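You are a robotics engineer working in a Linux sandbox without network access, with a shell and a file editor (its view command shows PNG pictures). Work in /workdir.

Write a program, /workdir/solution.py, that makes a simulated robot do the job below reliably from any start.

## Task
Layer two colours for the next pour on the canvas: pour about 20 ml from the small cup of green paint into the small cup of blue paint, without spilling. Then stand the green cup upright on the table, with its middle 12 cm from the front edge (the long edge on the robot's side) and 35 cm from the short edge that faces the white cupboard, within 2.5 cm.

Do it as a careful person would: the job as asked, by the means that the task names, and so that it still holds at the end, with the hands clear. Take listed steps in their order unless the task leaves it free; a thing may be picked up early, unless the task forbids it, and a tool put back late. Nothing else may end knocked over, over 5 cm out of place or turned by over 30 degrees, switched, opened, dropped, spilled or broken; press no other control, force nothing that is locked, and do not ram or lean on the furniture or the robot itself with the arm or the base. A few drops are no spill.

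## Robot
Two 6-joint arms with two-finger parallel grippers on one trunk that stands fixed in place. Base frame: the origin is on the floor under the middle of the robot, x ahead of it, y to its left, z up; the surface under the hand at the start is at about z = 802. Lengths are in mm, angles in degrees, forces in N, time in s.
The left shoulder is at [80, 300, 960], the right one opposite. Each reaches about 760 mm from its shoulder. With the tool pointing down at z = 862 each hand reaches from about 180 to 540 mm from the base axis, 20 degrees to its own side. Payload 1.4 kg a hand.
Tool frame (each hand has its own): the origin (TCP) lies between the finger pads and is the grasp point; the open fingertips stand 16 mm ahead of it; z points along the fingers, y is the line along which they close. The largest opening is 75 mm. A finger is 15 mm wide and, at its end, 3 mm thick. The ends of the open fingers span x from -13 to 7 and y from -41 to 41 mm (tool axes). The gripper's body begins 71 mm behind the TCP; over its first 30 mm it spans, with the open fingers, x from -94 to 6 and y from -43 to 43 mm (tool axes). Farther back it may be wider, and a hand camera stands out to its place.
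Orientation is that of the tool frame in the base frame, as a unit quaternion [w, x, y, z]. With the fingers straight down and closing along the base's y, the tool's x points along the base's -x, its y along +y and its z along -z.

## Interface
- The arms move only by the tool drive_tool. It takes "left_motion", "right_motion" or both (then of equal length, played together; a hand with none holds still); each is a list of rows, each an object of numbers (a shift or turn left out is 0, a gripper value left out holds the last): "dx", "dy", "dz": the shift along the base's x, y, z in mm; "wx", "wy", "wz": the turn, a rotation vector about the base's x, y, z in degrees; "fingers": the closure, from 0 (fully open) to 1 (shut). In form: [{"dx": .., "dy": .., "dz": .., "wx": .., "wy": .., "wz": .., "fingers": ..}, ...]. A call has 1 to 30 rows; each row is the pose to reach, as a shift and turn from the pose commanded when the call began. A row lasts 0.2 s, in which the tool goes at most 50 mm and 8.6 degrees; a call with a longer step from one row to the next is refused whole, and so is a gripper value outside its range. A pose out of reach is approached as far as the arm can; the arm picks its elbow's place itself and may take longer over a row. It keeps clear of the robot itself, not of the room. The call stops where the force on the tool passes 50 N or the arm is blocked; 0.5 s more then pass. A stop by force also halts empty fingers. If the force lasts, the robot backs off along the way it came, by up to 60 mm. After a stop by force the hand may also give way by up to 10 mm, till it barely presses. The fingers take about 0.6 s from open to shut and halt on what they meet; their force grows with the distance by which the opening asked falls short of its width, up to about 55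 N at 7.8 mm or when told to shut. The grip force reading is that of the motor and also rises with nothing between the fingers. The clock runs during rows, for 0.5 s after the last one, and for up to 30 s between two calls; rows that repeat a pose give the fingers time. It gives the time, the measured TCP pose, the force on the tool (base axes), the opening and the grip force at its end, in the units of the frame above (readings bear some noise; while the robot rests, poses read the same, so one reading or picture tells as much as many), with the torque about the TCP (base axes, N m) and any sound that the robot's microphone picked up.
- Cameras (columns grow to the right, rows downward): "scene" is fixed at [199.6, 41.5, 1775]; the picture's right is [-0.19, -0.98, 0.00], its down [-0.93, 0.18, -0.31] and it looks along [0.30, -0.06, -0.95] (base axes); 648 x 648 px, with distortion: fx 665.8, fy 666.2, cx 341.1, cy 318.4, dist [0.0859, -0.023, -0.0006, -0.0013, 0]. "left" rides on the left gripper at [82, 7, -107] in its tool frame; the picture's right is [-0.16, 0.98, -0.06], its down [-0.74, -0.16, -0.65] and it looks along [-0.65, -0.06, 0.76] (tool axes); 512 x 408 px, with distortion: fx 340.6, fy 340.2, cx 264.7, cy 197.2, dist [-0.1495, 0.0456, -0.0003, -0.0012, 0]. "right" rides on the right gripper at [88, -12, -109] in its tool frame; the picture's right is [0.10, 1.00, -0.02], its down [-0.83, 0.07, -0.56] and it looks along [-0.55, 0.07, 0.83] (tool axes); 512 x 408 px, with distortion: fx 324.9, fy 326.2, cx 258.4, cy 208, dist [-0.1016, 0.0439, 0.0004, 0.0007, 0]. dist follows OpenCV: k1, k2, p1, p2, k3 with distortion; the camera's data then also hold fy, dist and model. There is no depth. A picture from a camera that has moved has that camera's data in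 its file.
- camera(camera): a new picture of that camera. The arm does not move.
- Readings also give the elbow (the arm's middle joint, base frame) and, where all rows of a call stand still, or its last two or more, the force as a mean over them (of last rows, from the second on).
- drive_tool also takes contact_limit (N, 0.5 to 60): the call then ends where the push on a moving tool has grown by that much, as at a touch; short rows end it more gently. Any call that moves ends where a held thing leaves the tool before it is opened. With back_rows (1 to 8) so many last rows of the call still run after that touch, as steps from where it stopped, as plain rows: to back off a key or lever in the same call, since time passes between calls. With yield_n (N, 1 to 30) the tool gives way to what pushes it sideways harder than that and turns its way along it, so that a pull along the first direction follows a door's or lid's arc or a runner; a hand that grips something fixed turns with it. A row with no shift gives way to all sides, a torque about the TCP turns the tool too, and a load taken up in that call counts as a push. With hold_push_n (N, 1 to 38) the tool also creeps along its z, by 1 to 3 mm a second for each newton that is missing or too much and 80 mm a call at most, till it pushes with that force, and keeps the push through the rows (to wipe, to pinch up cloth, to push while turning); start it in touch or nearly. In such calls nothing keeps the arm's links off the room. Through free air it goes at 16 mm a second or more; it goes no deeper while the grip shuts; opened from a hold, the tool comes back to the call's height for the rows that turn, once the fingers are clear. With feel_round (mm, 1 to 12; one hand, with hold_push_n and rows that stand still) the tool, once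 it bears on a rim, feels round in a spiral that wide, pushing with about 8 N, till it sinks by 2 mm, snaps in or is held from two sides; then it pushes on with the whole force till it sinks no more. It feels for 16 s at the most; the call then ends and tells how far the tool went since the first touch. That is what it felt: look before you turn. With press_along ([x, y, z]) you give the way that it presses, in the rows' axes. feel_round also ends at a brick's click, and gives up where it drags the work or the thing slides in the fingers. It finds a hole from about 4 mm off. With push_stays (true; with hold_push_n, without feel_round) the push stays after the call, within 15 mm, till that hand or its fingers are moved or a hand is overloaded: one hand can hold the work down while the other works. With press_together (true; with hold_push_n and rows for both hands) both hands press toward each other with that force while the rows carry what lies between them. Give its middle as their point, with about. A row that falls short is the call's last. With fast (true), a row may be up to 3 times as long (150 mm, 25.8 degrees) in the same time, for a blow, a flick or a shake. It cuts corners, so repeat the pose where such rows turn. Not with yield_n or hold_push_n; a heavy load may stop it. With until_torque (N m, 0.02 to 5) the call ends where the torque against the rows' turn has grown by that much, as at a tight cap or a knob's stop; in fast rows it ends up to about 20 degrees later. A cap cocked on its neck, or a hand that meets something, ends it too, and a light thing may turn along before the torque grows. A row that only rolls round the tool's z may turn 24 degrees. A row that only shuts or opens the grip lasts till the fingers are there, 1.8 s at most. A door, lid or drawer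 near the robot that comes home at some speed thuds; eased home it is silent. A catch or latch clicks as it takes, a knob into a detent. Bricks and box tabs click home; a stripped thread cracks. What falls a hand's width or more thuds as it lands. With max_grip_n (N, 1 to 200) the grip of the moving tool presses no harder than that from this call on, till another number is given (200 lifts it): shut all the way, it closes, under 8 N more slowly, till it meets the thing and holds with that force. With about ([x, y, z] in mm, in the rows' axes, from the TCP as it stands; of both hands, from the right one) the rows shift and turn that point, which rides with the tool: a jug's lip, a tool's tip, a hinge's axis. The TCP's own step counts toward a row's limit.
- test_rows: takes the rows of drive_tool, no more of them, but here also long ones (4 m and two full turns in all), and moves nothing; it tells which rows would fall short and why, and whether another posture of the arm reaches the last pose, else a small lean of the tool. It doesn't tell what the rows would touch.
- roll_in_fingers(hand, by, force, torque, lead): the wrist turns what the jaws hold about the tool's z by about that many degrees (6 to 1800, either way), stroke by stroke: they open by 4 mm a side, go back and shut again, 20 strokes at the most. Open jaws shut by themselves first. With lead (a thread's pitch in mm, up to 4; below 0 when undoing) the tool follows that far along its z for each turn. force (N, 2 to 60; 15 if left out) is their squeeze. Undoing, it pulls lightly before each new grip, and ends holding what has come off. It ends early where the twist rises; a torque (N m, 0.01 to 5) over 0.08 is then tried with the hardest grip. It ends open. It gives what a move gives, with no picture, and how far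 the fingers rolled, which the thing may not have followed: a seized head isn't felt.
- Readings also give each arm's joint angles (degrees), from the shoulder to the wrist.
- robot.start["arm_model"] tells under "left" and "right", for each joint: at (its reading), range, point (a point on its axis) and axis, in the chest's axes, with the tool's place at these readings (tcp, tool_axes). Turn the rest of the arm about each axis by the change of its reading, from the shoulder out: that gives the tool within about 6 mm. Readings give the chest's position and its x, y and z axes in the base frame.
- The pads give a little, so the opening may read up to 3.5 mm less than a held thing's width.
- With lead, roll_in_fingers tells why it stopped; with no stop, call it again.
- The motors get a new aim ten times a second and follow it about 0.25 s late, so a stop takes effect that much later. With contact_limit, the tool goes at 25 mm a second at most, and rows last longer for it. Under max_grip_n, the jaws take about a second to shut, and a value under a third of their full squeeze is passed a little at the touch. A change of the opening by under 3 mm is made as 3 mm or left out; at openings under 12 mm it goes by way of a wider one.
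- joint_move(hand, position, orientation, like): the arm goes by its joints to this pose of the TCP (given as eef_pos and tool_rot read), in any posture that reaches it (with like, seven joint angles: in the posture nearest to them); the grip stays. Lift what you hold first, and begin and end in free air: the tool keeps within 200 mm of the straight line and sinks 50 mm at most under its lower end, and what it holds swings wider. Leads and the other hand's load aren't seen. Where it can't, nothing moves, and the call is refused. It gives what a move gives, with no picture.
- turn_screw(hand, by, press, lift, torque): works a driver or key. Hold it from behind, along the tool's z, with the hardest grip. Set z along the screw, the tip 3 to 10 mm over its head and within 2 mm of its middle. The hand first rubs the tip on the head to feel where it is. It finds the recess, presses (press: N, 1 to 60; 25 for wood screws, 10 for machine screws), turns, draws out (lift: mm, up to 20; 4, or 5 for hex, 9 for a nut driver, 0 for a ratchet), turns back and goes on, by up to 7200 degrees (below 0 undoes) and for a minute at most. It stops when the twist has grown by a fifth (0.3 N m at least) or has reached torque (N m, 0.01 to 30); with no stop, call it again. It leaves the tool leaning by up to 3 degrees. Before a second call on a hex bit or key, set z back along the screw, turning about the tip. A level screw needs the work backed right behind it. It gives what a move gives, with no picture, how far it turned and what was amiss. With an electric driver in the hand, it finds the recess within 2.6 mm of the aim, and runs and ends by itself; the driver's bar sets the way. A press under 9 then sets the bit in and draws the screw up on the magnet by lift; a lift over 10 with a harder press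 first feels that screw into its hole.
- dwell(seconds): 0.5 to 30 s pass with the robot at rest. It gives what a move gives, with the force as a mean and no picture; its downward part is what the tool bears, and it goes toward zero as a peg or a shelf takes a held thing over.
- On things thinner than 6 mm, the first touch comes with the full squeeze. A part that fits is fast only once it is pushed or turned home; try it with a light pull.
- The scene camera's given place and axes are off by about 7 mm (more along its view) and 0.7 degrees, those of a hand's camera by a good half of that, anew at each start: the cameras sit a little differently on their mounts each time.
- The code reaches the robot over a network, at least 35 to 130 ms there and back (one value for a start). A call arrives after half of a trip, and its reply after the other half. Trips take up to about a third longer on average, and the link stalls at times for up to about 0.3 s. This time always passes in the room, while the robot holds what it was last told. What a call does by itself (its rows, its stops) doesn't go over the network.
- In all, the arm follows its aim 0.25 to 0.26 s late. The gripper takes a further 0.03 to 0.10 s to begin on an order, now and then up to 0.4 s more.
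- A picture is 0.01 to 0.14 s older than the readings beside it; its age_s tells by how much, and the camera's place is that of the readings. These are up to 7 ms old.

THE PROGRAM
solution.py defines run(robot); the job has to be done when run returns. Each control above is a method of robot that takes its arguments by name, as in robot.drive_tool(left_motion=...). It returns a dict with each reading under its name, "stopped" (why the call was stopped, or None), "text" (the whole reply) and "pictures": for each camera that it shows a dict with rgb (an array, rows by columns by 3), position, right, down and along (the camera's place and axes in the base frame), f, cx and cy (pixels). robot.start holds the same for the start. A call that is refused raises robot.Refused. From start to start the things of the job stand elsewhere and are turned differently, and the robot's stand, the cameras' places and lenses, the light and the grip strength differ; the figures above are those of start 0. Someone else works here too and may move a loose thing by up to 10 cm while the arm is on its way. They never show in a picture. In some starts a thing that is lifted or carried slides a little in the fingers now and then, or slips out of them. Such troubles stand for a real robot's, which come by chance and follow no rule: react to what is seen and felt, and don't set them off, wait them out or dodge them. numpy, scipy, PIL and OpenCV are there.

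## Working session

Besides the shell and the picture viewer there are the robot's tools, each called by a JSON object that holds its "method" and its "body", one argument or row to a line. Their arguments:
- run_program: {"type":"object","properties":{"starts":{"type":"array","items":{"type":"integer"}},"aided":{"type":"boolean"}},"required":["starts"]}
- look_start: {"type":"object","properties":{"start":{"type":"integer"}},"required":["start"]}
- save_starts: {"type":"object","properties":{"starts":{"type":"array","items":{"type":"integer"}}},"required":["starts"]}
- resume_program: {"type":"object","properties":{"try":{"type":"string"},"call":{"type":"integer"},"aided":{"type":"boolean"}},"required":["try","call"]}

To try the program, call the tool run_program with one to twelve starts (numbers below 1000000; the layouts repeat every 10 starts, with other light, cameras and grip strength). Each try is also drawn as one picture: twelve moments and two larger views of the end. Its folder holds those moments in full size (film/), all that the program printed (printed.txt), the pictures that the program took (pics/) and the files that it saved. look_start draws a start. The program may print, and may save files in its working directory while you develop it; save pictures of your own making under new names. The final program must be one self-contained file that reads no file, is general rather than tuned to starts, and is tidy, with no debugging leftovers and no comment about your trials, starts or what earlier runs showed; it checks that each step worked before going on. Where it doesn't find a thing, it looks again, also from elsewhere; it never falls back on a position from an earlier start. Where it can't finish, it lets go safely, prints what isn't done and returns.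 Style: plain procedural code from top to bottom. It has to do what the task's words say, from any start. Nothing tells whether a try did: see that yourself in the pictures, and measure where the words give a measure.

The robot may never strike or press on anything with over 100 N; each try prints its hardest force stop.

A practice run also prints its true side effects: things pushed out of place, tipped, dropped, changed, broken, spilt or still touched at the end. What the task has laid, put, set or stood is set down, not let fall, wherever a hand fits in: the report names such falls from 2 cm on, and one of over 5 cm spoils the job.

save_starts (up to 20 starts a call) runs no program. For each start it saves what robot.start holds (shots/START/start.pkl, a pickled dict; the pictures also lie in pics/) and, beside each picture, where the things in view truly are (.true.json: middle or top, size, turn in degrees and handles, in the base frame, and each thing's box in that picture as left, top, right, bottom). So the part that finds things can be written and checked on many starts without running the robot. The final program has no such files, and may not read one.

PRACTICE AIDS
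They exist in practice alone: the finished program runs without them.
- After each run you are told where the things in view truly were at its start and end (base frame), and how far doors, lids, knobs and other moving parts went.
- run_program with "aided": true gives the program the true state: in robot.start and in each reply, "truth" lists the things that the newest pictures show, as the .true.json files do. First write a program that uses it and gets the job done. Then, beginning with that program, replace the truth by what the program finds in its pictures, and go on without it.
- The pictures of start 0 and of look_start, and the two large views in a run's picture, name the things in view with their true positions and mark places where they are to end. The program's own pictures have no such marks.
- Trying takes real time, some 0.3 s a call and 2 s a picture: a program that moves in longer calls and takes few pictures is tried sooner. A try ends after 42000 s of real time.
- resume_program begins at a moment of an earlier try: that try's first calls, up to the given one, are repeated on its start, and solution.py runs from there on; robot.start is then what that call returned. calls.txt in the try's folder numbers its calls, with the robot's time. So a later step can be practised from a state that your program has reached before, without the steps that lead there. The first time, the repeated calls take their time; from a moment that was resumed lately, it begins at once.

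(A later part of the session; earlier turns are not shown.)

{"method": "run_program", "body": {
  "starts": [21,31,19,29,10,14,16,27],
  "aided": true
}}

```text
start 21: the program ran to its end; ended at 226 s after 137 calls; force stops 0; side effects: none; picture: runs/022_start21/film.png
truly, at the start (base frame, mm): green paint cup middle [742.0, 23.0, 826.0], turned -107.0 degrees; blue paint cup middle [498.0, 130.0, 826.0], turned 157.0 degrees; painting table middle [825.0, 336.0, 399.0], turned -92.0 degrees; sponge middle [596.0, -427.0, 816.0]; scale tare button middle [641.0, -340.0, 818.0], slid to -0.0 (shut 0.0, open 2.0); scale middle [673.0, -243.0, 808.0], turned -51.0 degrees; spray bottle trigger middle [770.0, -390.0, 966.0], turned to -0.0 degrees (shut 0.0, open 20.0); water spray bottle middle [785.0, -415.0, 904.0], turned -59.0 degrees; orange pot lid middle [829.0, -354.0, 841.0], turned to -0.0 degrees (shut 0.0, open 130.0); orange-lidded pot middle [830.0, -353.0, 819.0], turned -74.0 degrees
truly, at the end (base frame, mm): green paint cup middle [430.0, -159.0, 826.0], turned -142.0 degrees; blue paint cup middle [498.0, 130.0, 826.0], turned 157.0 degrees; painting table middle [825.0, 336.0, 399.0], turned -92.0 degrees; sponge middle [596.0, -427.0, 816.0]; scale tare button middle [641.0, -340.0, 818.0], slid to -0.0 (shut 0.0, open 2.0); scale middle [673.0, -243.0, 808.0], turned -51.0 degrees; spray bottle trigger middle [770.0, -390.0, 966.0], turned to -0.0 degrees (shut 0.0, open 20.0)
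truly, parts that move: scale tare button slides from 0 (shut) to 2 (open) mm: -0 at the start, -0 to -0 on the way, -0 at the end; spray bottle trigger turns from 0 (shut) to 20 (open) degrees: -0 at the start, -0 to -0 on the way, -0 at the end; orange pot lid turns from 0 (shut) to 130 (open) degrees: -0 at the start, -0 to -0 on the way, -0 at the end
Poured about 22 ml.
The green cup stands 3 mm from its place.

start 31: the program ran to its end; ended at 275 s after 155 calls; force stops 0; side effects: none; picture: runs/022_start31/film.png
truly, at the start (base frame, mm): green paint cup middle [742.0, 23.0, 826.0], turned -107.0 degrees; blue paint cup middle [498.0, 130.0, 826.0], turned 157.0 degrees; painting table middle [825.0, 336.0, 399.0], turned -92.0 degrees; scale tare button middle [641.0, -340.0, 818.0], slid to -0.0 (shut 0.0, open 2.0); scale middle [673.0, -243.0, 808.0], turned -51.0 degrees
truly, at the end (base frame, mm): green paint cup middle [434.0, -150.0, 826.0], turned -145.0 degrees; blue paint cup middle [498.0, 130.0, 826.0], turned 157.0 degrees; painting table middle [825.0, 336.0, 399.0], turned -92.0 degrees; sponge middle [596.0, -427.0, 816.0]; scale tare button middle [641.0, -340.0, 818.0], slid to -0.0 (shut 0.0, open 2.0); scale middle [673.0, -243.0, 808.0], turned -51.0 degrees
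truly, parts that move: scale tare button slides from 0 (shut) to 2 (open) mm: -0 at the start, -0 to -0 on the way, -0 at the end; spray bottle trigger turns from 0 (shut) to 20 (open) degrees: -0 at the start, -0 to -0 on the way, -0 at the end; orange pot lid turns from 0 (shut) to 130 (open) degrees: -0 at the start, -0 to -0 on the way, -0 at the end
Setback: the planned pinch is out of reach.
Poured about 23 ml.
The green cup stands 6 mm from its place.

start 19: the program ran to its end; ended at 226 s after 133 calls; force stops 0; side effects: none; picture: runs/022_start19/film.png
truly, at the start (base frame, mm): green paint cup middle [745.0, -25.0, 835.0], turned -104.0 degrees; blue paint cup middle [480.0, 125.0, 835.0], turned 128.0 degrees; painting table middle [864.0, 282.0, 409.0], turned -97.0 degrees; scale tare button middle [563.0, -186.0, 828.0], slid to -0.0 (shut 0.0, open 2.0); sponge middle [579.0, -433.0, 825.0]; scale middle [664.0, -204.0, 818.0], turned -132.0 degrees; spray bottle trigger middle [710.0, -450.0, 976.0], turned to -0.0 degrees (shut 0.0, open 20.0); water spray bottle middle [721.0, -476.0, 914.0], turned -67.0 degrees; orange pot lid middle [825.0, -402.0, 851.0], turned to -0.0 degrees (shut 0.0, open 130.0); orange-lidded pot middle [826.0, -403.0, 829.0], turned -126.0 degrees
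truly, at the end (base frame, mm): green paint cup middle [438.0, -170.0, 835.0], turned -81.0 degrees; blue paint cup middle [480.0, 125.0, 835.0], turned 128.0 degrees; painting table middle [864.0, 282.0, 409.0], turned -97.0 degrees; scale tare button middle [563.0, -186.0, 828.0], slid to -0.0 (shut 0.0, open 2.0); sponge middle [579.0, -433.0, 825.0]; scale middle [664.0, -204.0, 818.0], turned -132.0 degrees; spray bottle trigger middle [710.0, -450.0, 976.0], turned to -0.0 degrees (shut 0.0, open 20.0); water spray bottle middle [721.0, -476.0, 914.0], turned -67.0 degrees
truly, parts that move: scale tare button slides from 0 (shut) to 2 (open) mm: -0 at the start, -0 to -0 on the way, -0 at the end; spray bottle trigger turns from 0 (shut) to 20 (open) degrees: -0 at the start, -0 to -0 on the way, -0 at the end; orange pot lid turns from 0 (shut) to 130 (open) degrees: -0 at the start, -0 to -0 on the way, -0 at the end
Poured about 20 ml.
The green cup stands 9 mm from its place.

start 29: the program ran to its end; ended at 246 s after 142 calls; force stops 0; side effects: none; picture: runs/022_start29/film.png
truly, at the start (base frame, mm): green paint cup middle [745.0, -25.0, 835.0], turned -104.0 degrees; blue paint cup middle [480.0, 125.0, 835.0], turned 128.0 degrees; painting table middle [864.0, 282.0, 409.0], turned -97.0 degrees; scale tare button middle [563.0, -186.0, 828.0], slid to -0.0 (shut 0.0, open 2.0); sponge middle [579.0, -433.0, 825.0]; scale middle [664.0, -204.0, 818.0], turned -132.0 degrees; water spray bottle middle [721.0, -476.0, 914.0], turned -67.0 degrees; orange pot lid middle [825.0, -402.0, 851.0], turned to -0.0 degrees (shut 0.0, open 130.0); orange-lidded pot middle [826.0, -403.0, 829.0], turned -126.0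 degrees
truly, at the end (base frame, mm): green paint cup middle [437.0, -173.0, 835.0], turned -82.0 degrees; blue paint cup middle [480.0, 125.0, 835.0], turned 128.0 degrees; painting table middle [864.0, 282.0, 409.0], turned -97.0 degrees; sponge middle [579.0, -433.0, 825.0]; scale tare button middle [563.0, -186.0, 828.0], slid to -0.0 (shut 0.0, open 2.0); scale middle [664.0, -204.0, 818.0], turned -132.0 degrees; water spray bottle middle [721.0, -476.0, 914.0], turned -67.0 degrees
truly, parts that move: scale tare button slides from 0 (shut) to 2 (open) mm: -0 at the start, -0 to -0 on the way, -0 at the end; orange pot lid turns from 0 (shut) to 130 (open) degrees: -0 at the start, -0 to -0 on the way, -0 at the end; spray bottle trigger turns from 0 (shut) to 20 (open) degrees: -0 at the start, -0 to -0 on the way, -0 at the end
Poured about 22 ml.
The green cup stands 8 mm from its place.

start 10: the program ran to its end; ended at 181 s after 109 calls; force stops 0; side effects: none; picture: runs/022_start10/film.png
truly, at the start (base frame, mm): green paint cup middle [702.0, -57.0, 828.0], turned -149.0 degrees; blue paint cup middle [481.0, 63.0, 828.0], turned -93.0 degrees; painting table middle [803.0, 292.0, 402.0], turned -96.0 degrees; sponge middle [528.0, -430.0, 818.0]; scale tare button middle [592.0, -370.0, 821.0], slid to -0.0 (shut 0.0, open 2.0); scale middle [622.0, -273.0, 811.0], turned -49.0 degrees; spray bottle trigger middle [687.0, -465.0, 969.0], turned to -0.0 degrees (shut 0.0, open 20.0); water spray bottle middle [697.0, -492.0, 907.0], turned -69.0 degrees; orange pot lid middle [754.0, -381.0, 844.0], turned to -0.0 degrees (shut 0.0, open 130.0); orange-lidded pot middle [755.0, -380.0, 822.0], turned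 -47.0 degrees; clear mixing cup middle [831.0, -316.0, 828.0], turned -99.0 degrees; clear mixing cup middle [828.0, -219.0, 828.0], turned -98.0 degrees
truly, at the end (base frame, mm): green paint cup middle [376.0, -165.0, 828.0], turned -138.0 degrees; blue paint cup middle [481.0, 63.0, 828.0], turned -93.0 degrees; painting table middle [803.0, 292.0, 402.0], turned -96.0 degrees; sponge middle [528.0, -430.0, 818.0]; scale tare button middle [592.0, -370.0, 821.0], slid to -0.0 (shut 0.0, open 2.0); scale middle [622.0, -273.0, 811.0], turned -49.0 degrees; spray bottle trigger middle [687.0, -465.0, 969.0], turned to -0.0 degrees (shut 0.0, open 20.0); water spray bottle middle [697.0, -492.0, 907.0], turned -69.0 degrees; orange pot lid middle [754.0, -381.0, 844.0], turned to -0.0 degrees (shut 0.0, open 130.0)
truly, parts that move: scale tare button slides from 0 (shut) to 2 (open) mm: -0 at the start, -0 to -0 on the way, -0 at the end; spray bottle trigger turns from 0 (shut) to 20 (open) degrees: -0 at the start, -0 to -0 on the way, -0 at the end; orange pot lid turns from 0 (shut) to 130 (open) degrees: -0 at the start, -0 to -0 on the way, -0 at the end
Poured about 19 ml.
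The green cup stands 5 mm from its place.

start 14: the program ran to its end; ended at 186 s after 108 calls; force stops 0; side effects: none; picture: runs/022_start14/film.png
truly, at the start (base frame, mm): green paint cup middle [696.0, 99.0, 826.0], turned -23.0 degrees; blue paint cup middle [568.0, 147.0, 826.0], turned -140.0 degrees; painting table middle [809.0, 433.0, 400.0], turned -86.0 degrees; scale tare button middle [648.0, -245.0, 819.0], slid to -0.0 (shut 0.0, open 2.0); sponge middle [657.0, -341.0, 816.0]; scale middle [703.0, -158.0, 809.0], turned -65.0 degrees
truly, at the end (base frame, mm): green paint cup middle [469.0, -95.0, 826.0], turned -12.0 degrees; blue paint cup middle [568.0, 147.0, 826.0], turned -140.0 degrees; painting table middle [809.0, 433.0, 400.0], turned -86.0 degrees; scale tare button middle [648.0, -245.0, 819.0], slid to -0.0 (shut 0.0, open 2.0); sponge middle [657.0, -341.0, 816.0]; scale middle [703.0, -158.0, 809.0], turned -65.0 degrees
truly, parts that move: scale tare button slides from 0 (shut) to 2 (open) mm: -0 at the start, -0 to -0 on the way, -0 at the end; spray bottle trigger turns from 0 (shut) to 20 (open) degrees: -0 at the start, -0 to -0 on the way, -0 at the end; orange pot lid turns from 0 (shut) to 130 (open) degrees: -0 at the start, -0 to -0 on the way, -0 at the end
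Poured about 20 ml.
The green cup stands 6 mm from its place.

start 16: the program ran to its end; ended at 174 s after 111 calls; force stops 0; side effects: none; picture: runs/022_start16/film.png
truly, at the start (base frame, mm): green paint cup middle [647.0, 39.0, 832.0], turned -37.0 degrees; blue paint cup middle [521.0, 118.0, 832.0], turned -88.0 degrees; painting table middle [764.0, 402.0, 405.0], turned -84.0 degrees; scale tare button middle [601.0, -200.0, 824.0], slid to -0.0 (shut 0.0, open 2.0); sponge middle [685.0, -321.0, 822.0]; scale middle [688.0, -146.0, 814.0], turned -91.0 degrees; water spray bottle middle [794.0, -355.0, 910.0], turned -110.0 degrees; wet canvas middle [787.0, 463.0, 823.0], turned -48.0 degrees
truly, at the end (base frame, mm): green paint cup middle [440.0, -135.0, 832.0], turned -52.0 degrees; blue paint cup middle [521.0, 118.0, 832.0], turned -88.0 degrees; painting table middle [764.0, 402.0, 405.0], turned -84.0 degrees; scale tare button middle [601.0, -200.0, 824.0], slid to -0.0 (shut 0.0, open 2.0); sponge middle [685.0, -321.0, 822.0]; scale middle [688.0, -146.0, 814.0], turned -91.0 degrees
truly, parts that move: scale tare button slides from 0 (shut) to 2 (open) mm: -0 at the start, -0 to -0 on the way, -0 at the end; orange pot lid turns from 0 (shut) to 130 (open) degrees: -0 at the start, -0 to -0 on the way, -0 at the end; spray bottle trigger turns from 0 (shut) to 20 (open) degrees: -0 at the start, -0 to -0 on the way, -0 at the end
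Poured about 21 ml.
The green cup stands 6 mm from its place.

start 27: the program ran to its end; ended at 191 s after 115 calls; force stops 0; side effects: none; picture: runs/022_start27/film.png
truly, at the start (base frame, mm): green paint cup middle [713.0, -13.0, 822.0], turned 104.0 degrees; blue paint cup middle [523.0, 127.0, 822.0], turned -17.0 degrees; painting table middle [792.0, 314.0, 396.0], turned -93.0 degrees; scale tare button middle [560.0, -152.0, 815.0], slid to -0.0 (shut 0.0, open 2.0); sponge middle [591.0, -419.0, 812.0]; scale middle [655.0, -189.0, 805.0], turned -144.0 degrees; water spray bottle middle [751.0, -448.0, 901.0], turned -120.0 degrees; spray bottle trigger middle [766.0, -423.0, 963.0], turned to -0.0 degrees (shut 0.0, open 20.0); orange pot lid middle [828.0, -384.0, 838.0], turned to -0.0 degrees (shut 0.0, open 130.0); orange-lidded pot middle [830.0, -385.0, 816.0], turned -123.0 degrees
truly, at the end (base frame, mm): green paint cup middle [387.0, -169.0, 822.0], turned 125.0 degrees; blue paint cup middle [523.0, 127.0, 822.0], turned -17.0 degrees; painting table middle [792.0, 314.0, 396.0], turned -93.0 degrees; sponge middle [591.0, -419.0, 812.0]; scale tare button middle [560.0, -152.0, 815.0], slid to -0.0 (shut 0.0, open 2.0); scale middle [655.0, -189.0, 805.0], turned -144.0 degrees
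truly, parts that move: scale tare button slides from 0 (shut) to 2 (open) mm: -0 at the start, -0 to -0 on the way, -0 at the end; spray bottle trigger turns from 0 (shut) to 20 (open) degrees: -0 at the start, -0 to -0 on the way, -0 at the end; orange pot lid turns from 0 (shut) to 130 (open) degrees: -0 at the start, -0 to -0 on the way, -0 at the end
Poured about 21 ml.
The green cup stands 2 mm from its place.
```

```bash
cd /workdir && wc -l src/*.py && cat dev/b.sh && cat dev/dbg.py && cat src/a_head.py src/b_geom.py src/c_cup.py
```

```text
   60 src/a_head.py
  111 src/b_geom.py
  201 src/c_cup.py
   69 src/d_table.py
  146 src/e_arm.py
  205 src/f_look.py
  429 src/g_task.py
 1221 total
cd /workdir && cat src/[a-z]_*.py dev/dbg.py > solution.py && python3 -m py_compile solution.py


import pickle
np.set_printoptions(precision=1, suppress=True, linewidth=200)
LOG = []; MOVES = []; KEEP = {}
def note(*a, level=0, state=None):
    if state: KEEP["state"] = state
    open("out.txt", "a").write(f"{level}|" + " ".join(f"{x:.2f}" if isinstance(x, (float, np.floating)) else str(x) for x in a if x is not None) + "\n")
_look = look
def look(state, name):
    r = _look(state, name)
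    import sys
    p = dict(r[0]); p["rgb"] = cv2.imencode(".png", p["rgb"])[1]
    LOG.append(dict(name=name, by=sys._getframe(1).f_code.co_name, picture=p, camera=r[1], free=cv2.imencode(".png", r[2].astype(np.uint8))[1], now={k: v for k, v in state["now"].items() if k != "pictures"},
                    mounts=dict(state["mounts"]), errors=dict(state["errors"]), cups=dict(state.get("cups", {})), grip=state["grip"] and dict(state["grip"]), table=state["table"], front=state.get("front")))
    return r
_drive = drive
def drive(state, hand, rows, **o):
    try: _drive(state, hand, rows, **o)
    finally:
        MOVES.append((hand, rows, o, {k: v for k, v in state["now"].items() if k not in ("pictures", "text")}))
        for k in state["now"]:
            if "sound" in k or "hear" in k: note("SOUND", state["now"]["t"], state["now"][k])
def tr(state, n="green paint cup"):
    t = [x for x in state["now"].get("truth", []) if x["name"] == n]
    return ("TRUE", t[0]["centre"], t[0].get("tilt"), t[0].get("foot_top_z")) if t else None
_run = run
def run(robot):
    try:
        _run(robot)
        st = KEEP["state"]; note("DEVBLUE", len(LOG))
        if not st["grip"]:
            set_gap(st, "left", 75)
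            for sw in (0, 25): view_cup(st, "left", "blue", 250, sw)
            park(st, "left")
    finally:
        note("END", KEEP["state"]["now"]["t"], len(LOG), len(MOVES))
        pickle.dump((LOG, {k: v for k, v in robot.start.items() if k != "pictures"}, MOVES, {k: v for k, v in KEEP["state"].items() if k not in ("robot", "start", "now")}), open("log.pkl", "wb"))
"""Pour 20 ml of green paint onto the blue paint, then stand the green cup at its measured place.

Places are kept as the scene camera sees them; each arm is calibrated against them with its own camera.
The cup is held by its wall, one finger inside and above the paint, and pours from the opposite side.
Lengths are in mm, angles in degrees and volumes in ml.
"""
from itertools import product

import cv2
import numpy as np
from scipy.ndimage import gaussian_filter1d
from scipy.optimize import brentq, least_squares
from scipy.spatial.transform import Rotation

POUR_VOLUME = 20.0
FROM_FRONT_EDGE = 120.0
FROM_SHORT_EDGE = 350.0

CUP_HEIGHT = 52.0
FOOT_RADIUS = 27.5
RIM_RADIUS = 35.0
WALL_SLOPE = 0.144
WALL = 1.0
LIP = 1.2
PAINT_HEAD = 3.0  # thick paint stops running when it stands this far above the lip
HUES = {"green": (122, 194), "blue": (207, 256)}
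TABLE_NOMINAL = 802.0
TABLE_THICKNESS = 30.0
MAP_POINTS = np.stack(np.meshgrid(np.arange(100, 900, 5.0), np.arange(-450, 450, 5.0), [0.0]), axis=-1)[:, :, 0]
UP = np.array([0.0, 0.0, 1.0])

SIDES = {"left": 1, "right": -1}
PLATFORM = list(product((-150, 185), (-450, 450), (790, 860)))
JOINTS = [0, 1, 3, 4, 5, 6]
JOINT_RANGE = np.array([[-80, -40, 30, -79, 12, -108], [80, 105, 160, 79, 168, 108]], float)
STEADY_ELBOW = 52.0  # with a straighter elbow the hand is hard to place
# Friction keeps a joint this far behind its aim when it turns backward and forward.
JOINT_LAG = np.array([[-0.15, -1.0, -0.5, -0.4, -0.3, -0.3], [0.15, 0.5, 0.15, 0.2, 0.4, 0.35]])
ARM_ERROR_SPREAD = np.array([1.0, 2.0, 3.0, 5.0, 2.5, 2.5, 15.0, 12.0, 15.0])
FINGER_SECTIONS = [(17, -4, 5, 3), (0, -13, 5, 6), (-25, -25, 3, 12), (-71, -55, 0, 30)]  # z, from x, to x, thickness
FINGERTIP = (5.0, 1.5, 16.0)
HAND_MARGIN = 9
CAMERA_RADIUS = 18.0
CLEARANCE = 22.0
OPENING = 75.0
STRADDLE = 42.0
GRIP_FORCE = 25.0
# Pitch of the hand, depth below the rim, and how far short of the cup's middle; flatter grips reach farther.
PINCHES = [(45, 18, 0), (41, 17, 0), (37, 16, 2), (34, 16, 3), (31, 15, 4),
           (31, 13, 10), (29, 12, 12), (27, 11, 13), (25, 10, 14), (23, 9, 15)]
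POURING_DEPTH = 15
SWINGS = (0, 10, -10, 20, -20, 32, -32, 45, -45, 60, -60)
# Place above the table, heading and pitch of the right hand when it looks for the short edge.
EDGE_VIEWS = [([330, -230, 260], 0, 68), ([380, -350, 220], -10, 78), ([380, -430, 230], -15, 75),
              ([380, -540, 240], -20, 69), ([340, -300, 280], -25, 64), ([350, -610, 250], -15, 63)]
ATTEMPTS = 5


class Setback(Exception):
    """A step did not work and has to be taken up afresh."""


# ---------------------------------------------------------------- geometry

def rot(vector):
    """Rotation matrix of a rotation vector in degrees."""
    return cv2.Rodrigues(np.radians(np.asarray(vector, float)))[0]


def turn_of(matrix):
    """Rotation vector, in degrees, of a rotation matrix or a frame."""
    return np.degrees(Rotation.from_matrix(matrix[:3, :3]).as_rotvec())


def frame(place=(0, 0, 0), axes=np.eye(3)):
    result = np.eye(4)
    result[:3, :3], result[:3, 3] = axes, place
    return result


def inverse(pose):
    return frame(-pose[:3, :3].T @ pose[:3, 3], pose[:3, :3].T)


def apply(pose, points):
    return np.asarray(points, float) @ pose[:3, :3].T + pose[:3, 3]


def gap_between(start, end):
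    """The shift and the turn that lead from one frame to another."""
    return end[:3, 3] - start[:3, 3], turn_of(end[:3, :3] @ start[:3, :3].T)


def between(start, end, share):
    shift, turn = gap_between(start, end)
    return frame(start[:3, 3] + share * shift, rot(share * turn) @ start[:3, :3])


def unit(vectors):
    return vectors / np.maximum(np.linalg.norm(vectors, axis=-1, keepdims=True), 1e-9)


def ring(radius, height, angles):
    return np.stack([radius * np.cos(angles), radius * np.sin(angles), height + 0 * angles], axis=-1)


def heading_of(vector):
    return np.degrees(np.arctan2(vector[1], vector[0]))


def lean_of(pose):
    """Angle between a frame's z axis and the vertical."""
    return np.degrees(np.arccos(np.clip(pose[2, 2], -1, 1)))


# ---------------------------------------------------------------- cameras

def camera_frame(picture):
    """The camera's frame as the picture's own data give it."""
    u, _, vt = np.linalg.svd(np.array([picture["right"], picture["down"], picture["along"]], float).T)
    return frame(picture["position"], u @ vt)


def lens(picture):
    matrix = np.array([[picture["f"], 0, picture["cx"]], [0, picture.get("fy", picture["f"]), picture["cy"]], [0, 0, 1]])
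    return matrix, np.asarray(picture.get("dist", np.zeros(5)), float)


def project(picture, points):
    """Pixels of points given in the camera's frame."""
    matrix, (k1, k2, p1, p2, k3) = lens(picture)
    depth = np.maximum(points[..., 2], 5.0)
    x, y = points[..., 0] / depth, points[..., 1] / depth
    r2 = np.minimum(x * x + y * y, 1.6)
    gain = 1 + r2 * (k1 + r2 * (k2 + r2 * k3)) + 2 * (p1 * y + p2 * x)
    return np.stack([x * gain + p2 * r2, y * gain + p1 * r2], axis=-1) * np.diag(matrix)[:2] + matrix[:2, 2]


def rays(picture, pixels):
    """Viewing directions of pixels in the camera's frame."""
    flat = cv2.undistortPoints(np.asarray(pixels, float).reshape(-1, 1, 2), *lens(picture))[:, 0]
    return unit(np.c_[flat, np.ones(len(flat))])


def meet_plane(camera, directions, height):
    """Where viewing directions, given in a camera's frame, meet a level plane."""
    directions = unit(directions) @ camera[:3, :3].T
    return camera[:3, 3] + directions * (height - camera[2, 3]) / np.minimum(directions[:, 2:], -0.05)


def sample(image, pixels):
    """Values of a float image at a two-dimensional array of pixels; zero outside it."""
    return cv2.remap(image, pixels.astype(np.float32), None, cv2.INTER_LINEAR)


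def fill_hull(image, pixels, value):
    hull = cv2.convexHull(np.round(np.clip(pixels, -9000, 9000) * 8).astype(np.int32))
    cv2.fillConvexPoly(image, hull, value, shift=3)


def clear_of_hand(picture, tool_in_camera, gap):
    """1 where the hand's own fingers and body leave its camera's view free."""
    free = np.ones(picture["rgb"].shape[:2], np.float32)
    parts = [[(x, y, z) for x in (-85, -4) for y in (-60, 60) for z in (-71, -100)]]
    for side in (-1, 1):
        for sections in zip(FINGER_SECTIONS, FINGER_SECTIONS[1:]):
            parts.append([(x, side * (gap / 2 + y), z) for z, back, front, thick in sections
                          for x in (back, front) for y in (0, thick)])
    for part in parts:
        fill_hull(free, project(picture, apply(tool_in_camera, part)), 0)
    return cv2.erode(free, np.ones((HAND_MARGIN, HAND_MARGIN), np.uint8))


# ---------------------------------------------------------------- seeing the cups

def colour_mask(picture, colour):
    """From 0 to 1, how well each pixel fits a paint's colour."""
    smooth = cv2.GaussianBlur(picture["rgb"].astype(np.float32) / 255, (0, 0), 0.7)
    hue, saturation, value = cv2.split(cv2.cvtColor(smooth, cv2.COLOR_RGB2HSV))
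    low, high = HUES[colour]
    return (np.clip(np.minimum(hue - low, high - hue) / 8 + 0.5, 0, 1) * np.clip((saturation - 0.36 * value) / 0.12, 0, 1)
            * np.clip((value * saturation - 0.04) / 0.04, 0, 1))


def foot_of(cup):
    """Where a standing cup's foot is, reckoned from its upper part, which a picture fixes best."""
    return apply(cup, UP * 0.7 * CUP_HEIGHT) - UP * 0.7 * CUP_HEIGHT


def cup_silhouette(picture, cup):
    """Mask of the pixels that a cup covers; cup is the frame of its foot in the camera's frame."""
    angles = np.linspace(0, 2 * np.pi, 40)
    points = np.r_[ring(FOOT_RADIUS, 0, angles), ring(RIM_RADIUS + LIP, CUP_HEIGHT - LIP, angles)]
    mask = np.zeros(picture["rgb"].shape[:2], np.float32)
    fill_hull(mask, project(picture, apply(cup, points)), 1)
    return mask


def cup_outline(cup):
    """Points of the cup's outline as the camera sees it, and their outward normals, in the cup's frame."""
    eye = inverse(cup)[:3, 3]
    facing = np.arctan2(eye[1], eye[0])
    half = np.arccos(np.clip((FOOT_RADIUS + WALL_SLOPE * eye[2]) / np.hypot(eye[0], eye[1]), -1, 1))
    angles = np.linspace(-np.pi, np.pi, 80, endpoint=False)
    points, normals = [], []
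    for radius, height, way in ((RIM_RADIUS, CUP_HEIGHT - LIP, 1), (FOOT_RADIUS - LIP, LIP, -1)):
        above = np.sign(eye[2] - height)
        arc = facing + angles[way * above * (np.abs(angles) - half) >= 0]
        middle = ring(radius, height, arc)
        normal = unit(np.cross(ring(1, 0, arc + np.pi / 2), eye - middle)) * above
        points.append(middle + LIP * normal)
        normals.append(normal)
    if half > 0.6:
        heights = np.linspace(4, CUP_HEIGHT - 10, 16)
        for angle in (facing - half, facing + half):
            points.append(ring(FOOT_RADIUS + WALL_SLOPE * heights, heights, angle + 0 * heights))
            normals.append(ring(1, -WALL_SLOPE, angle + 0 * heights))
    return np.concatenate(points), np.concatenate(normals)


def peak(scores):
    """Place of each row's maximum, between the samples, and its height."""
    rows = np.arange(len(scores))
    best = np.clip(scores.argmax(axis=1), 1, scores.shape[1] - 2)
    before, top, after = (scores[rows, best + shift] for shift in (-1, 0, 1))
    return best + np.clip((after - before) / np.maximum(2 * (2 * top - before - after), 1e-6), -1, 1), top


def nudged(cup, change):
    """A cup's frame after a shift (mm) and a tilt (degrees) about its own middle."""
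    middle = UP * CUP_HEIGHT / 2
    return cup @ frame(middle + change[:3], rot([change[3], change[4], 0])) @ frame(-middle)


def fit_cup(picture, mask, free, guess, spread, first_reach):
    """Fit the cup's outline to the edges of its colour, near a guess that is good to spread (mm, degrees).

    Edges are at first sought within first_reach radii of the outline, then ever closer to it.
    Gives the cup's frame, the edge points that bear it out, and their share of the visible outline.
    """
    rgb = picture["rgb"].astype(np.float32)
    logs = np.log(cv2.GaussianBlur(rgb, (0, 0), 1.0) + 8)
    tint = logs[..., 1] - logs[..., 0]  # still shows where the wall mirrors the room at a grazing angle
    size = picture["f"] * RIM_RADIUS / np.linalg.norm(guess[:3, 3])
    change = np.zeros(5)
    for reach in np.geomspace(first_reach, 0.03, 6):
        points, normals = cup_outline(nudged(guess, change))
        pixels = project(picture, apply(nudged(guess, change), points))
        outward = unit(project(picture, apply(nudged(guess, change), points + 0.1 * normals)) - pixels)
        width = np.ceil(max(reach * size, 2)) + 3
        steps = np.arange(-width, width + 0.1, 0.5)
        lines = pixels[:, None] + outward[:, None] * steps[:, None]
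        slope = np.linalg.norm(gaussian_filter1d(sample(rgb, lines), 1.5, axis=1, order=1), axis=2)[:, 6:-6]
        inside = np.max([sample(mask, lines - outward[:, None] * size * depth) * weight
                         for depth, weight in ((0, 1), (0.1, 0.9), (0.2, 0.8), (0.3, 0.7))], axis=0)[:, :-12]
        beyond = np.min([sample(tint, lines + outward[:, None] * size * depth) for depth in (0.1, 0.2, 0.3)], axis=0)
        outside = np.maximum(sample(mask, lines), np.clip((sample(tint, lines) - beyond - 0.05) / 0.15, 0, 1))[:, 12:]
        place, strength = peak(np.log1p(slope) * inside * (1.15 - outside) * (1 - 0.3 * (steps[6:-6] / width) ** 2))
        place = peak(slope * (np.abs(np.arange(slope.shape[1]) - place[:, None]) < 3))[0]
        edges = pixels + outward * (steps[6] + 0.5 * place[:, None])
        visible = sample(free, lines)[:, np.abs(steps) <= 4].min(axis=1) > 0.9
        good = visible & (strength > 0.3) & (sample(free, edges[None])[0] > 0.9)
        if good.sum() < 20:
            return None

        def misses(trial):
            return ((project(picture, apply(nudged(guess, trial), points)) - edges) * outward).sum(axis=1)

        weight = good.astype(float)
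        for _ in range(3):
            change = least_squares(lambda x: np.r_[weight * misses(x), x / spread], change, method="lm").x
            weight = good / (1 + (misses(change) / max(0.3 * reach * size, 1.0)) ** 2)
    good &= np.abs(misses(change)) < max(1.3, 0.025 * size)
    return {"cup": nudged(guess, change), "points": points[good], "edges": edges[good], "outward": outward[good],
            "share": good.sum() / visible.sum(), "whole": good.mean()}


def find_cup_near(picture, colour, free, guess, spread, search, least_share=0.6):
    """Find a cup up to search degrees away from where it is expected in a picture."""
    mask = colour_mask(picture, colour)
    shape = cup_silhouette(picture, guess)
    if shape.sum() < 100:
        return None
    border = cv2.dilate(shape, np.ones((15, 15), np.uint8))
    x, y, w, h = cv2.boundingRect(border.astype(np.uint8))
    pad = int(picture["f"] * np.radians(search))
    evidence = np.pad((2 * mask - 1) * free, pad)[y:y + h + 2 * pad, x:x + w + 2 * pad]
    match = cv2.matchTemplate(evidence, (2 * shape - border)[y:y + h, x:x + w], cv2.TM_CCORR)
    shift = np.array(cv2.minMaxLoc(match)[3]) - pad
    middle = np.array([x + w / 2, y + h / 2])
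    swing = np.degrees(np.cross(*rays(picture, [middle, middle + shift])))
    centre = apply(guess, UP * CUP_HEIGHT / 2)
    matched = frame(rot(swing) @ centre - centre) @ guess
    best = None
    for first, reach in ((matched, 0.25), (matched, 0.1), (guess, 0.06)):
        fit = fit_cup(picture, mask, free, first, np.repeat(spread, [3, 2]), reach)
        if fit and fit["share"] > least_share and fit["whole"] > 0.3:
            best, least_share = fit, fit["share"]
        if least_share > 0.88:
            break
    return best


def find_cup_anywhere(picture, camera, free, colour, table, spread):
    """Find the cup of a colour that stands upright on the table, among all patches of that colour."""
    mask = colour_mask(picture, colour)
    patches = cv2.morphologyEx((mask * free > 0.5).astype(np.uint8), cv2.MORPH_OPEN, np.ones((5, 5), np.uint8))
    _, _, stats, middles = cv2.connectedComponentsWithStats(patches)
    best, best_score = None, 0.5
    for area, middle in zip(stats[1:, cv2.CC_STAT_AREA], middles[1:]):
        foot = meet_plane(camera, rays(picture, middle), table + 0.6 * CUP_HEIGHT)[0] - UP * 0.6 * CUP_HEIGHT
        guess = inverse(camera) @ frame(foot)
        if not 0.45 < area / max(cup_silhouette(picture, guess).sum(), 1) < 2.2:
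            continue
        fit = find_cup_near(picture, colour, free, guess, spread, 2)
        if fit:
            shape = cup_silhouette(picture, fit["cup"])
            inner = cv2.erode(shape, np.ones((5, 5), np.uint8)) * free > 0
            outer = cv2.dilate(shape, np.ones((13, 13), np.uint8)) > cv2.dilate(shape, np.ones((7, 7), np.uint8))
            score = fit["whole"] * mask[inner].mean() ** 2 * (1 - 0.5 * mask[outer].mean())
            if score > best_score:
                best, best_score = fit, score
    return best


# ---------------------------------------------------------------- seeing the paint

def inner_radius(height):
    return FOOT_RADIUS - WALL + WALL_SLOPE * height


def volume_at(level):
    """Millilitres in an upright cup that is filled to a level."""
    return np.pi * (inner_radius(level) ** 3 - inner_radius(WALL) ** 3) / (3000 * WALL_SLOPE)


def volume_kept(tilt):
    """Millilitres that stay in a tilted cup once the paint has stopped running."""
    heights = np.linspace(WALL, CUP_HEIGHT, 200)
    radii, tilt = inner_radius(heights), np.radians(tilt)
    dry = np.clip((radii[-1] - ((CUP_HEIGHT - heights) * np.cos(tilt) + PAINT_HEAD) / np.sin(tilt)) / radii, -1, 1)
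    return np.mean(radii ** 2 * (np.arccos(dry) - dry * np.sqrt(1 - dry ** 2))) * (CUP_HEIGHT - WALL) / 1000


def paint_level(picture, cup, up, low=5.0, high=42.0):
    """Height of the line that the paint draws round the wall of a nearly upright cup; up is in the cup's axes."""
    eye = inverse(cup)[:3, 3]
    arc = np.linspace(-1.05, 1.05, 96)
    angles = np.arctan2(eye[1], eye[0]) + np.r_[arc, np.pi + 1.2 * arc]
    heights = np.arange(low - 4, high + 4, 0.125)
    grid = heights[:, None] - inner_radius(heights)[:, None] * (ring(1, 0, angles) @ up) / up[2]
    wall = ring(inner_radius(grid), grid, angles + 0 * grid)
    pixels = project(picture, apply(cup, wall))
    unrolled = sample(np.sqrt(picture["rgb"].astype(np.float32) + 10), pixels).reshape(len(heights), 24, 8, 3).mean(axis=2)
    blur = max(0.4, np.linalg.norm(eye) / picture["f"]) / 0.125
    step = np.linalg.norm(gaussian_filter1d(unrolled, blur, axis=0, order=1), axis=2)

    clear = cv2.erode(cup_silhouette(picture, cup), np.ones((9, 9), np.uint8), borderValue=0)
    rim = project(picture, apply(cup, ring(RIM_RADIUS, CUP_HEIGHT - LIP, np.linspace(0, 2 * np.pi, 60))))
    cv2.polylines(clear, [np.round(rim).astype(np.int32)], True, 0, int(5 + 4 * picture["f"] / np.linalg.norm(eye)))
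    usable = sample(clear, pixels[:, 4::8]) > 0.9
    if usable.mean() < 0.4:
        return []
    step = np.where(usable, np.log1p(np.minimum(step / np.median(step[usable]), 8)), np.log(2.5)).astype(np.float32)

    leans = np.mgrid[-1.8:1.81:0.15, -1.8:1.81:0.15].reshape(2, -1).T
    shifts = np.round(leans @ ring(1, 0, angles[4::8])[:, :2].T / 0.125).astype(int)
    rows = np.arange(32, len(heights) - 32)
    scores = step[rows[:, None, None] + shifts, np.arange(24)].mean(axis=2) - 0.05 * (leans ** 2).sum(axis=1)
    row, lean = np.unravel_index(scores.argmax(), scores.shape)
    note("    level", heights[rows[row]], leans[lean], scores.max(), scores[np.abs(rows - rows[row]) > 16].max(), level=1)
    return [heights[rows[row]]] if scores.max() > 1.1 else []
```

```bash
cd /workdir && cat src/d_table.py src/e_arm.py
```

```text
# ---------------------------------------------------------------- seeing the table

def top_view(picture, camera, free, points):
    """Colours of a grid of points on the table, and which of them the camera sees."""
    pixels = project(picture, apply(inverse(camera), points))
    return sample(picture["rgb"].astype(np.float32), pixels), sample(free, pixels) > 0.99


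def find_edge(view, table_frame, depth, span, skew):
    """Find where the dark table ends against the lighter floor.

    The edge is sought along the frame's y within span, up to depth either side of its origin and up to skew
    degrees askew, with the floor toward x. Gives the two ends of the stretch that was seen.
    """
    across, along = np.arange(-depth - 150, depth + 150, 2.0), np.arange(*span, 4.0)
    points = np.stack([*np.meshgrid(across, along), np.zeros((len(along), len(across)))], axis=-1)
    rgb, seen = top_view(*view, apply(table_frame, points))
    seen = cv2.erode(seen.astype(np.uint8), np.ones((5, 13), np.uint8)) > 0
    logs = cv2.blur(np.log(rgb + 8), (3, 3))
    inner, outer = np.roll(logs, 3, axis=1), np.roll(logs, -3, axis=1)
    lighter = (outer - inner).mean(axis=2)
    step = np.maximum(lighter, -0.5 * lighter) + 3 * (outer - inner).std(axis=2)  # glare can outshine the floor
    lasts = np.abs(np.roll(logs, -7, axis=1) - outer).max(axis=2) < 0.08 + 0.3 * step
    floor_like = (outer.max(axis=2) < np.log(200)) & (outer.std(axis=2) < 0.3)
    votes = np.tanh(np.maximum(step - 0.08, 0) / 0.25) * (seen & lasts & floor_like)

    rows, columns = np.arange(len(along))[:, None], np.flatnonzero(np.abs(across) <= depth)
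    best, line = 0.0, None
    for angle in np.arange(-skew, skew + 0.1, 0.4):
        lines = columns + np.round(along * np.tan(np.radians(angle)) / 2).astype(int)[:, None]
        support, length = votes[rows, lines].sum(axis=0), seen[rows, lines].sum(axis=0)
        dark = (votes * np.clip(5.3 - inner.mean(axis=2), 0, 1.5))[rows, lines].sum(axis=0)
        scores = dark * support / (length + 10) * (support > 18) * (support > 0.3 * length)
        if scores.max() > best:
            best, line = scores.max(), lines[:, scores.argmax()]
    if line is None:
        return None
    found = votes[rows[:, 0], line] > 0.3
    x = (across[line] + 2 * (peak(gaussian_filter1d(step, 1.0)[rows, line[:, None] + np.arange(-4, 5)])[0] - 4))[found]
    y = along[found]
    offset, slope = least_squares(lambda p: p[0] + p[1] * y - x, np.polyfit(y, x, 1)[::-1], loss="cauchy").x
    ends = np.array([[offset + slope * end, end, 0] for end in np.percentile(y, [8, 92])])
    eye = apply(inverse(table_frame), view[1][:3, 3])
    overhang = max(eye[0] - offset - slope * eye[1], 0)
    ends[:, 0] -= overhang * TABLE_THICKNESS / eye[2]  # from beyond the edge, the top's dark side shows too
    return apply(table_frame, ends)


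def height_map(view, table, cups):
    """A cautious guess at how high things stand on the dark table: pale ones low, coloured ones as high as a cup."""
    points = MAP_POINTS + UP * table
    picture, camera, free = view
    for foot in cups:
        cup = cv2.dilate(cup_silhouette(picture, inverse(camera) @ frame(foot)), np.ones((7, 7), np.uint8))
        free = free * (1 - cup)
    rgb, seen = top_view(picture, camera, free, points)
    rgb = cv2.blur(rgb, (3, 3)) + 4
    bare = rgb[seen & (rgb.mean(axis=2) <= np.percentile(rgb[seen].mean(axis=1), 50))].mean(axis=0)
    rgb *= bare.mean() / bare
    light, spread = rgb.max(axis=2), np.ptp(rgb, axis=2)
    pale = light > 0.7 * np.percentile(light[seen], 98)
    coloured = (spread > 0.5 * light) & (light > 1.3 * bare.mean())
    heights = np.where(points[..., 0] < np.max(PLATFORM, axis=0)[0], 60.0, 0.0)
    for things, height in ((pale, 28.0), (coloured, CUP_HEIGHT)):
        solid = cv2.morphologyEx((things & seen).astype(np.uint8), cv2.MORPH_OPEN, np.ones((4, 4), np.uint8))
        heights = np.maximum(heights, height * solid)
    return heights


# ---------------------------------------------------------------- the arms

def tool_axes(heading, pitch):
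    """Axes of a tool that points along a heading, pitch degrees below the level, and closes level."""
    return rot([0, 0, heading]) @ rot([0, pitch + 90, 0])


def from_base(state, hand, place):
    """The level way from an arm's base to a place."""
    return (place - state["start"]["arm_model"][hand]["point"][0])[:2]


def bearing(state, hand, place):
    return heading_of(from_base(state, hand, place))


def joints(state, hand):
    return np.array(state["now"][hand + "_joint angles"], float)[JOINTS]


def forward(state, hand, angles):
    """The tool's frame that the motors report at these joint angles."""
    model = state["start"]["arm_model"][hand]
    pose = frame(state["start"]["chest position"])
    for joint, angle in zip(JOINTS, angles):
        turn = rot(np.multiply(model["axis"][joint], angle - model["at"][joint]))
        pose = pose @ frame(model["point"][joint] - turn @ model["point"][joint], turn)
    return pose @ frame(model["tcp"], np.transpose(model["tool_axes"]))


def true_tool(state, hand, angles=None, errors=None):
    """The tool's frame with the arm's estimated errors (joint offsets and a shift) taken into account."""
    angles = joints(state, hand) if angles is None else angles
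    errors = state["errors"][hand] if errors is None else errors
    return frame(errors[6:]) @ forward(state, hand, angles + errors[:6])


def tool_miss(state, hand, angles, target):
    miss = true_tool(state, hand, angles) - target
    return np.concatenate([miss[:3, 3], 200 * miss[:3, :3].ravel()])


def solve_joints(state, hand, target, guess=(0, 40, 80, 20, 90, 0)):
    """Joint readings that bring the tool truly to a frame, and by how much it would fall short."""
    low, high = JOINT_RANGE
    solution = least_squares(lambda angles: tool_miss(state, hand, angles, target), np.clip(guess, low + 1, high - 1),
                             bounds=(low, high), xtol=1e-4, ftol=1e-3)
    return solution.x, np.linalg.norm(solution.fun)


def least_turns(state, hand, angles, target):
    """Small turns of the joints that take the tool most of the way to a frame close by."""
    return least_squares(lambda turns: np.r_[tool_miss(state, hand, angles + turns, target), 3.5 * JOINT_LAG[0] * turns],
                         np.zeros(6), method="lm", ftol=1e-3).x


def reaches(state, hand, *targets):
    return all(solve_joints(state, hand, target)[1] < 0.5 for target in targets)


def drive(state, hand, rows, **options):
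    """Play rows; a refusal, a stop or a shortfall is a setback."""
    try:
        reply = state["now"] = state["robot"].drive_tool(**{hand + "_motion": rows}, **options)
    except state["robot"].Refused as refusal:
        raise Setback(f"a move was refused: {refusal}") from refusal
    trouble = reply["stopped"] or next((f"{key}: {reply[key]}" for key in reply if "out of reach" in key), None)
    if trouble:
        state["aims"][hand], state["leads"][hand] = joints(state, hand), np.zeros(6)
        raise Setback(trouble)


def send_aims(state, hand, aims):
    """Command the tool through the poses of a series of joint angles, a row or more for each."""
    poses = [forward(state, hand, state["aims"][hand])]
    for before, aim in zip([state["aims"][hand], *aims], aims):
        shift, turn = gap_between(poses[-1], forward(state, hand, aim))
        count = 1 + int(max(np.linalg.norm(shift) / 45, np.linalg.norm(turn) / 7.8))
        poses += [forward(state, hand, angles) for angles in np.linspace(before, aim, count + 1)[1:]]
    poses.append(poses[-1])
    for first in range(0, len(poses) - 1, 30):
        steps = [np.concatenate(gap_between(poses[first], pose)).tolist() for pose in poses[first + 1:first + 31]]
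        drive(state, hand, [dict(zip(("dx", "dy", "dz", "wx", "wy", "wz"), step)) for step in steps])
    state["aims"][hand] = aims[-1]


def follow(state, hand, path):
    """Lead the joints along a path, aiming ahead of each by what its friction holds it back."""
    lead = state["leads"][hand]
    trim = state["aims"][hand] - path[0] - lead  # what this posture needs on top; it fades on a long way
    aims = []
    for before, angles in zip(path, path[1:]):
        lead = np.clip(lead + 2 * (angles - before), *JOINT_LAG)
        aims.append(angles + lead + trim / (1 + np.sum((angles - path[0]) ** 2) / 25 ** 2))
    state["leads"][hand] = lead
    send_aims(state, hand, aims)


def move(state, hand, target, pace=1.0, within=None):
    """Ease the tool along a line to a true frame; with within, nudge it on till it is that near."""
    here = true_tool(state, hand)
    shift, turn = gap_between(here, target)
    count = int(np.hypot(np.linalg.norm(shift) / 27, np.linalg.norm(turn) / 4.8) / pace) + 2
    path = [joints(state, hand)]
    for share in np.sin(np.linspace(0, np.pi / 2, count + 1)[1:]) ** 2:
        path.append(solve_joints(state, hand, between(here, target, share), path[-1])[0])
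    follow(state, hand, path)
    for _ in range(7 if within else 0):
        shift, turn = gap_between(true_tool(state, hand), true_tool(state, hand, path[-1]))
        note("      nudge", shift, turn, level=2)
        if np.linalg.norm(shift) < within and np.linalg.norm(turn) < 0.8:
            break
        angles = joints(state, hand)
        turns = least_turns(state, hand, angles, true_tool(state, hand, path[-1]))
        follow(state, hand, np.linspace(angles, angles + 0.55 * turns, 5))  # a joint that breaks free runs on


def relax(state, hand):
    """Take the aim back to where the arm stands, so that it presses on nothing."""
    send_aims(state, hand, np.linspace(state["aims"][hand], joints(state, hand), 4)[1:])
    state["leads"][hand] = np.zeros(6)


def set_gap(state, hand, gap):
    drive(state, hand, [{"fingers": float(1 - gap / OPENING)}] * 3, max_grip_n=GRIP_FORCE)


def wait(state, seconds):
    state["now"] = state["robot"].dwell(seconds=seconds)


def rise(state, hand):
    """Bring a low hand straight up, above the cups."""
    tool = true_tool(state, hand)
    lack = state["table"] + CUP_HEIGHT + 55 - min(tool[2, 3], (tool @ state["mounts"][hand])[2, 3])
    if lack > 5:
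        move(state, hand, frame(UP * lack) @ tool, pace=0.4)


def park(state, hand):
    rest = frame([330, 330 * SIDES[hand], state["table"] + 200], tool_axes(0, 65))
    if np.linalg.norm(gap_between(true_tool(state, hand), rest)[0]) > 30:
        rise(state, hand)
        move(state, hand, rest)
```

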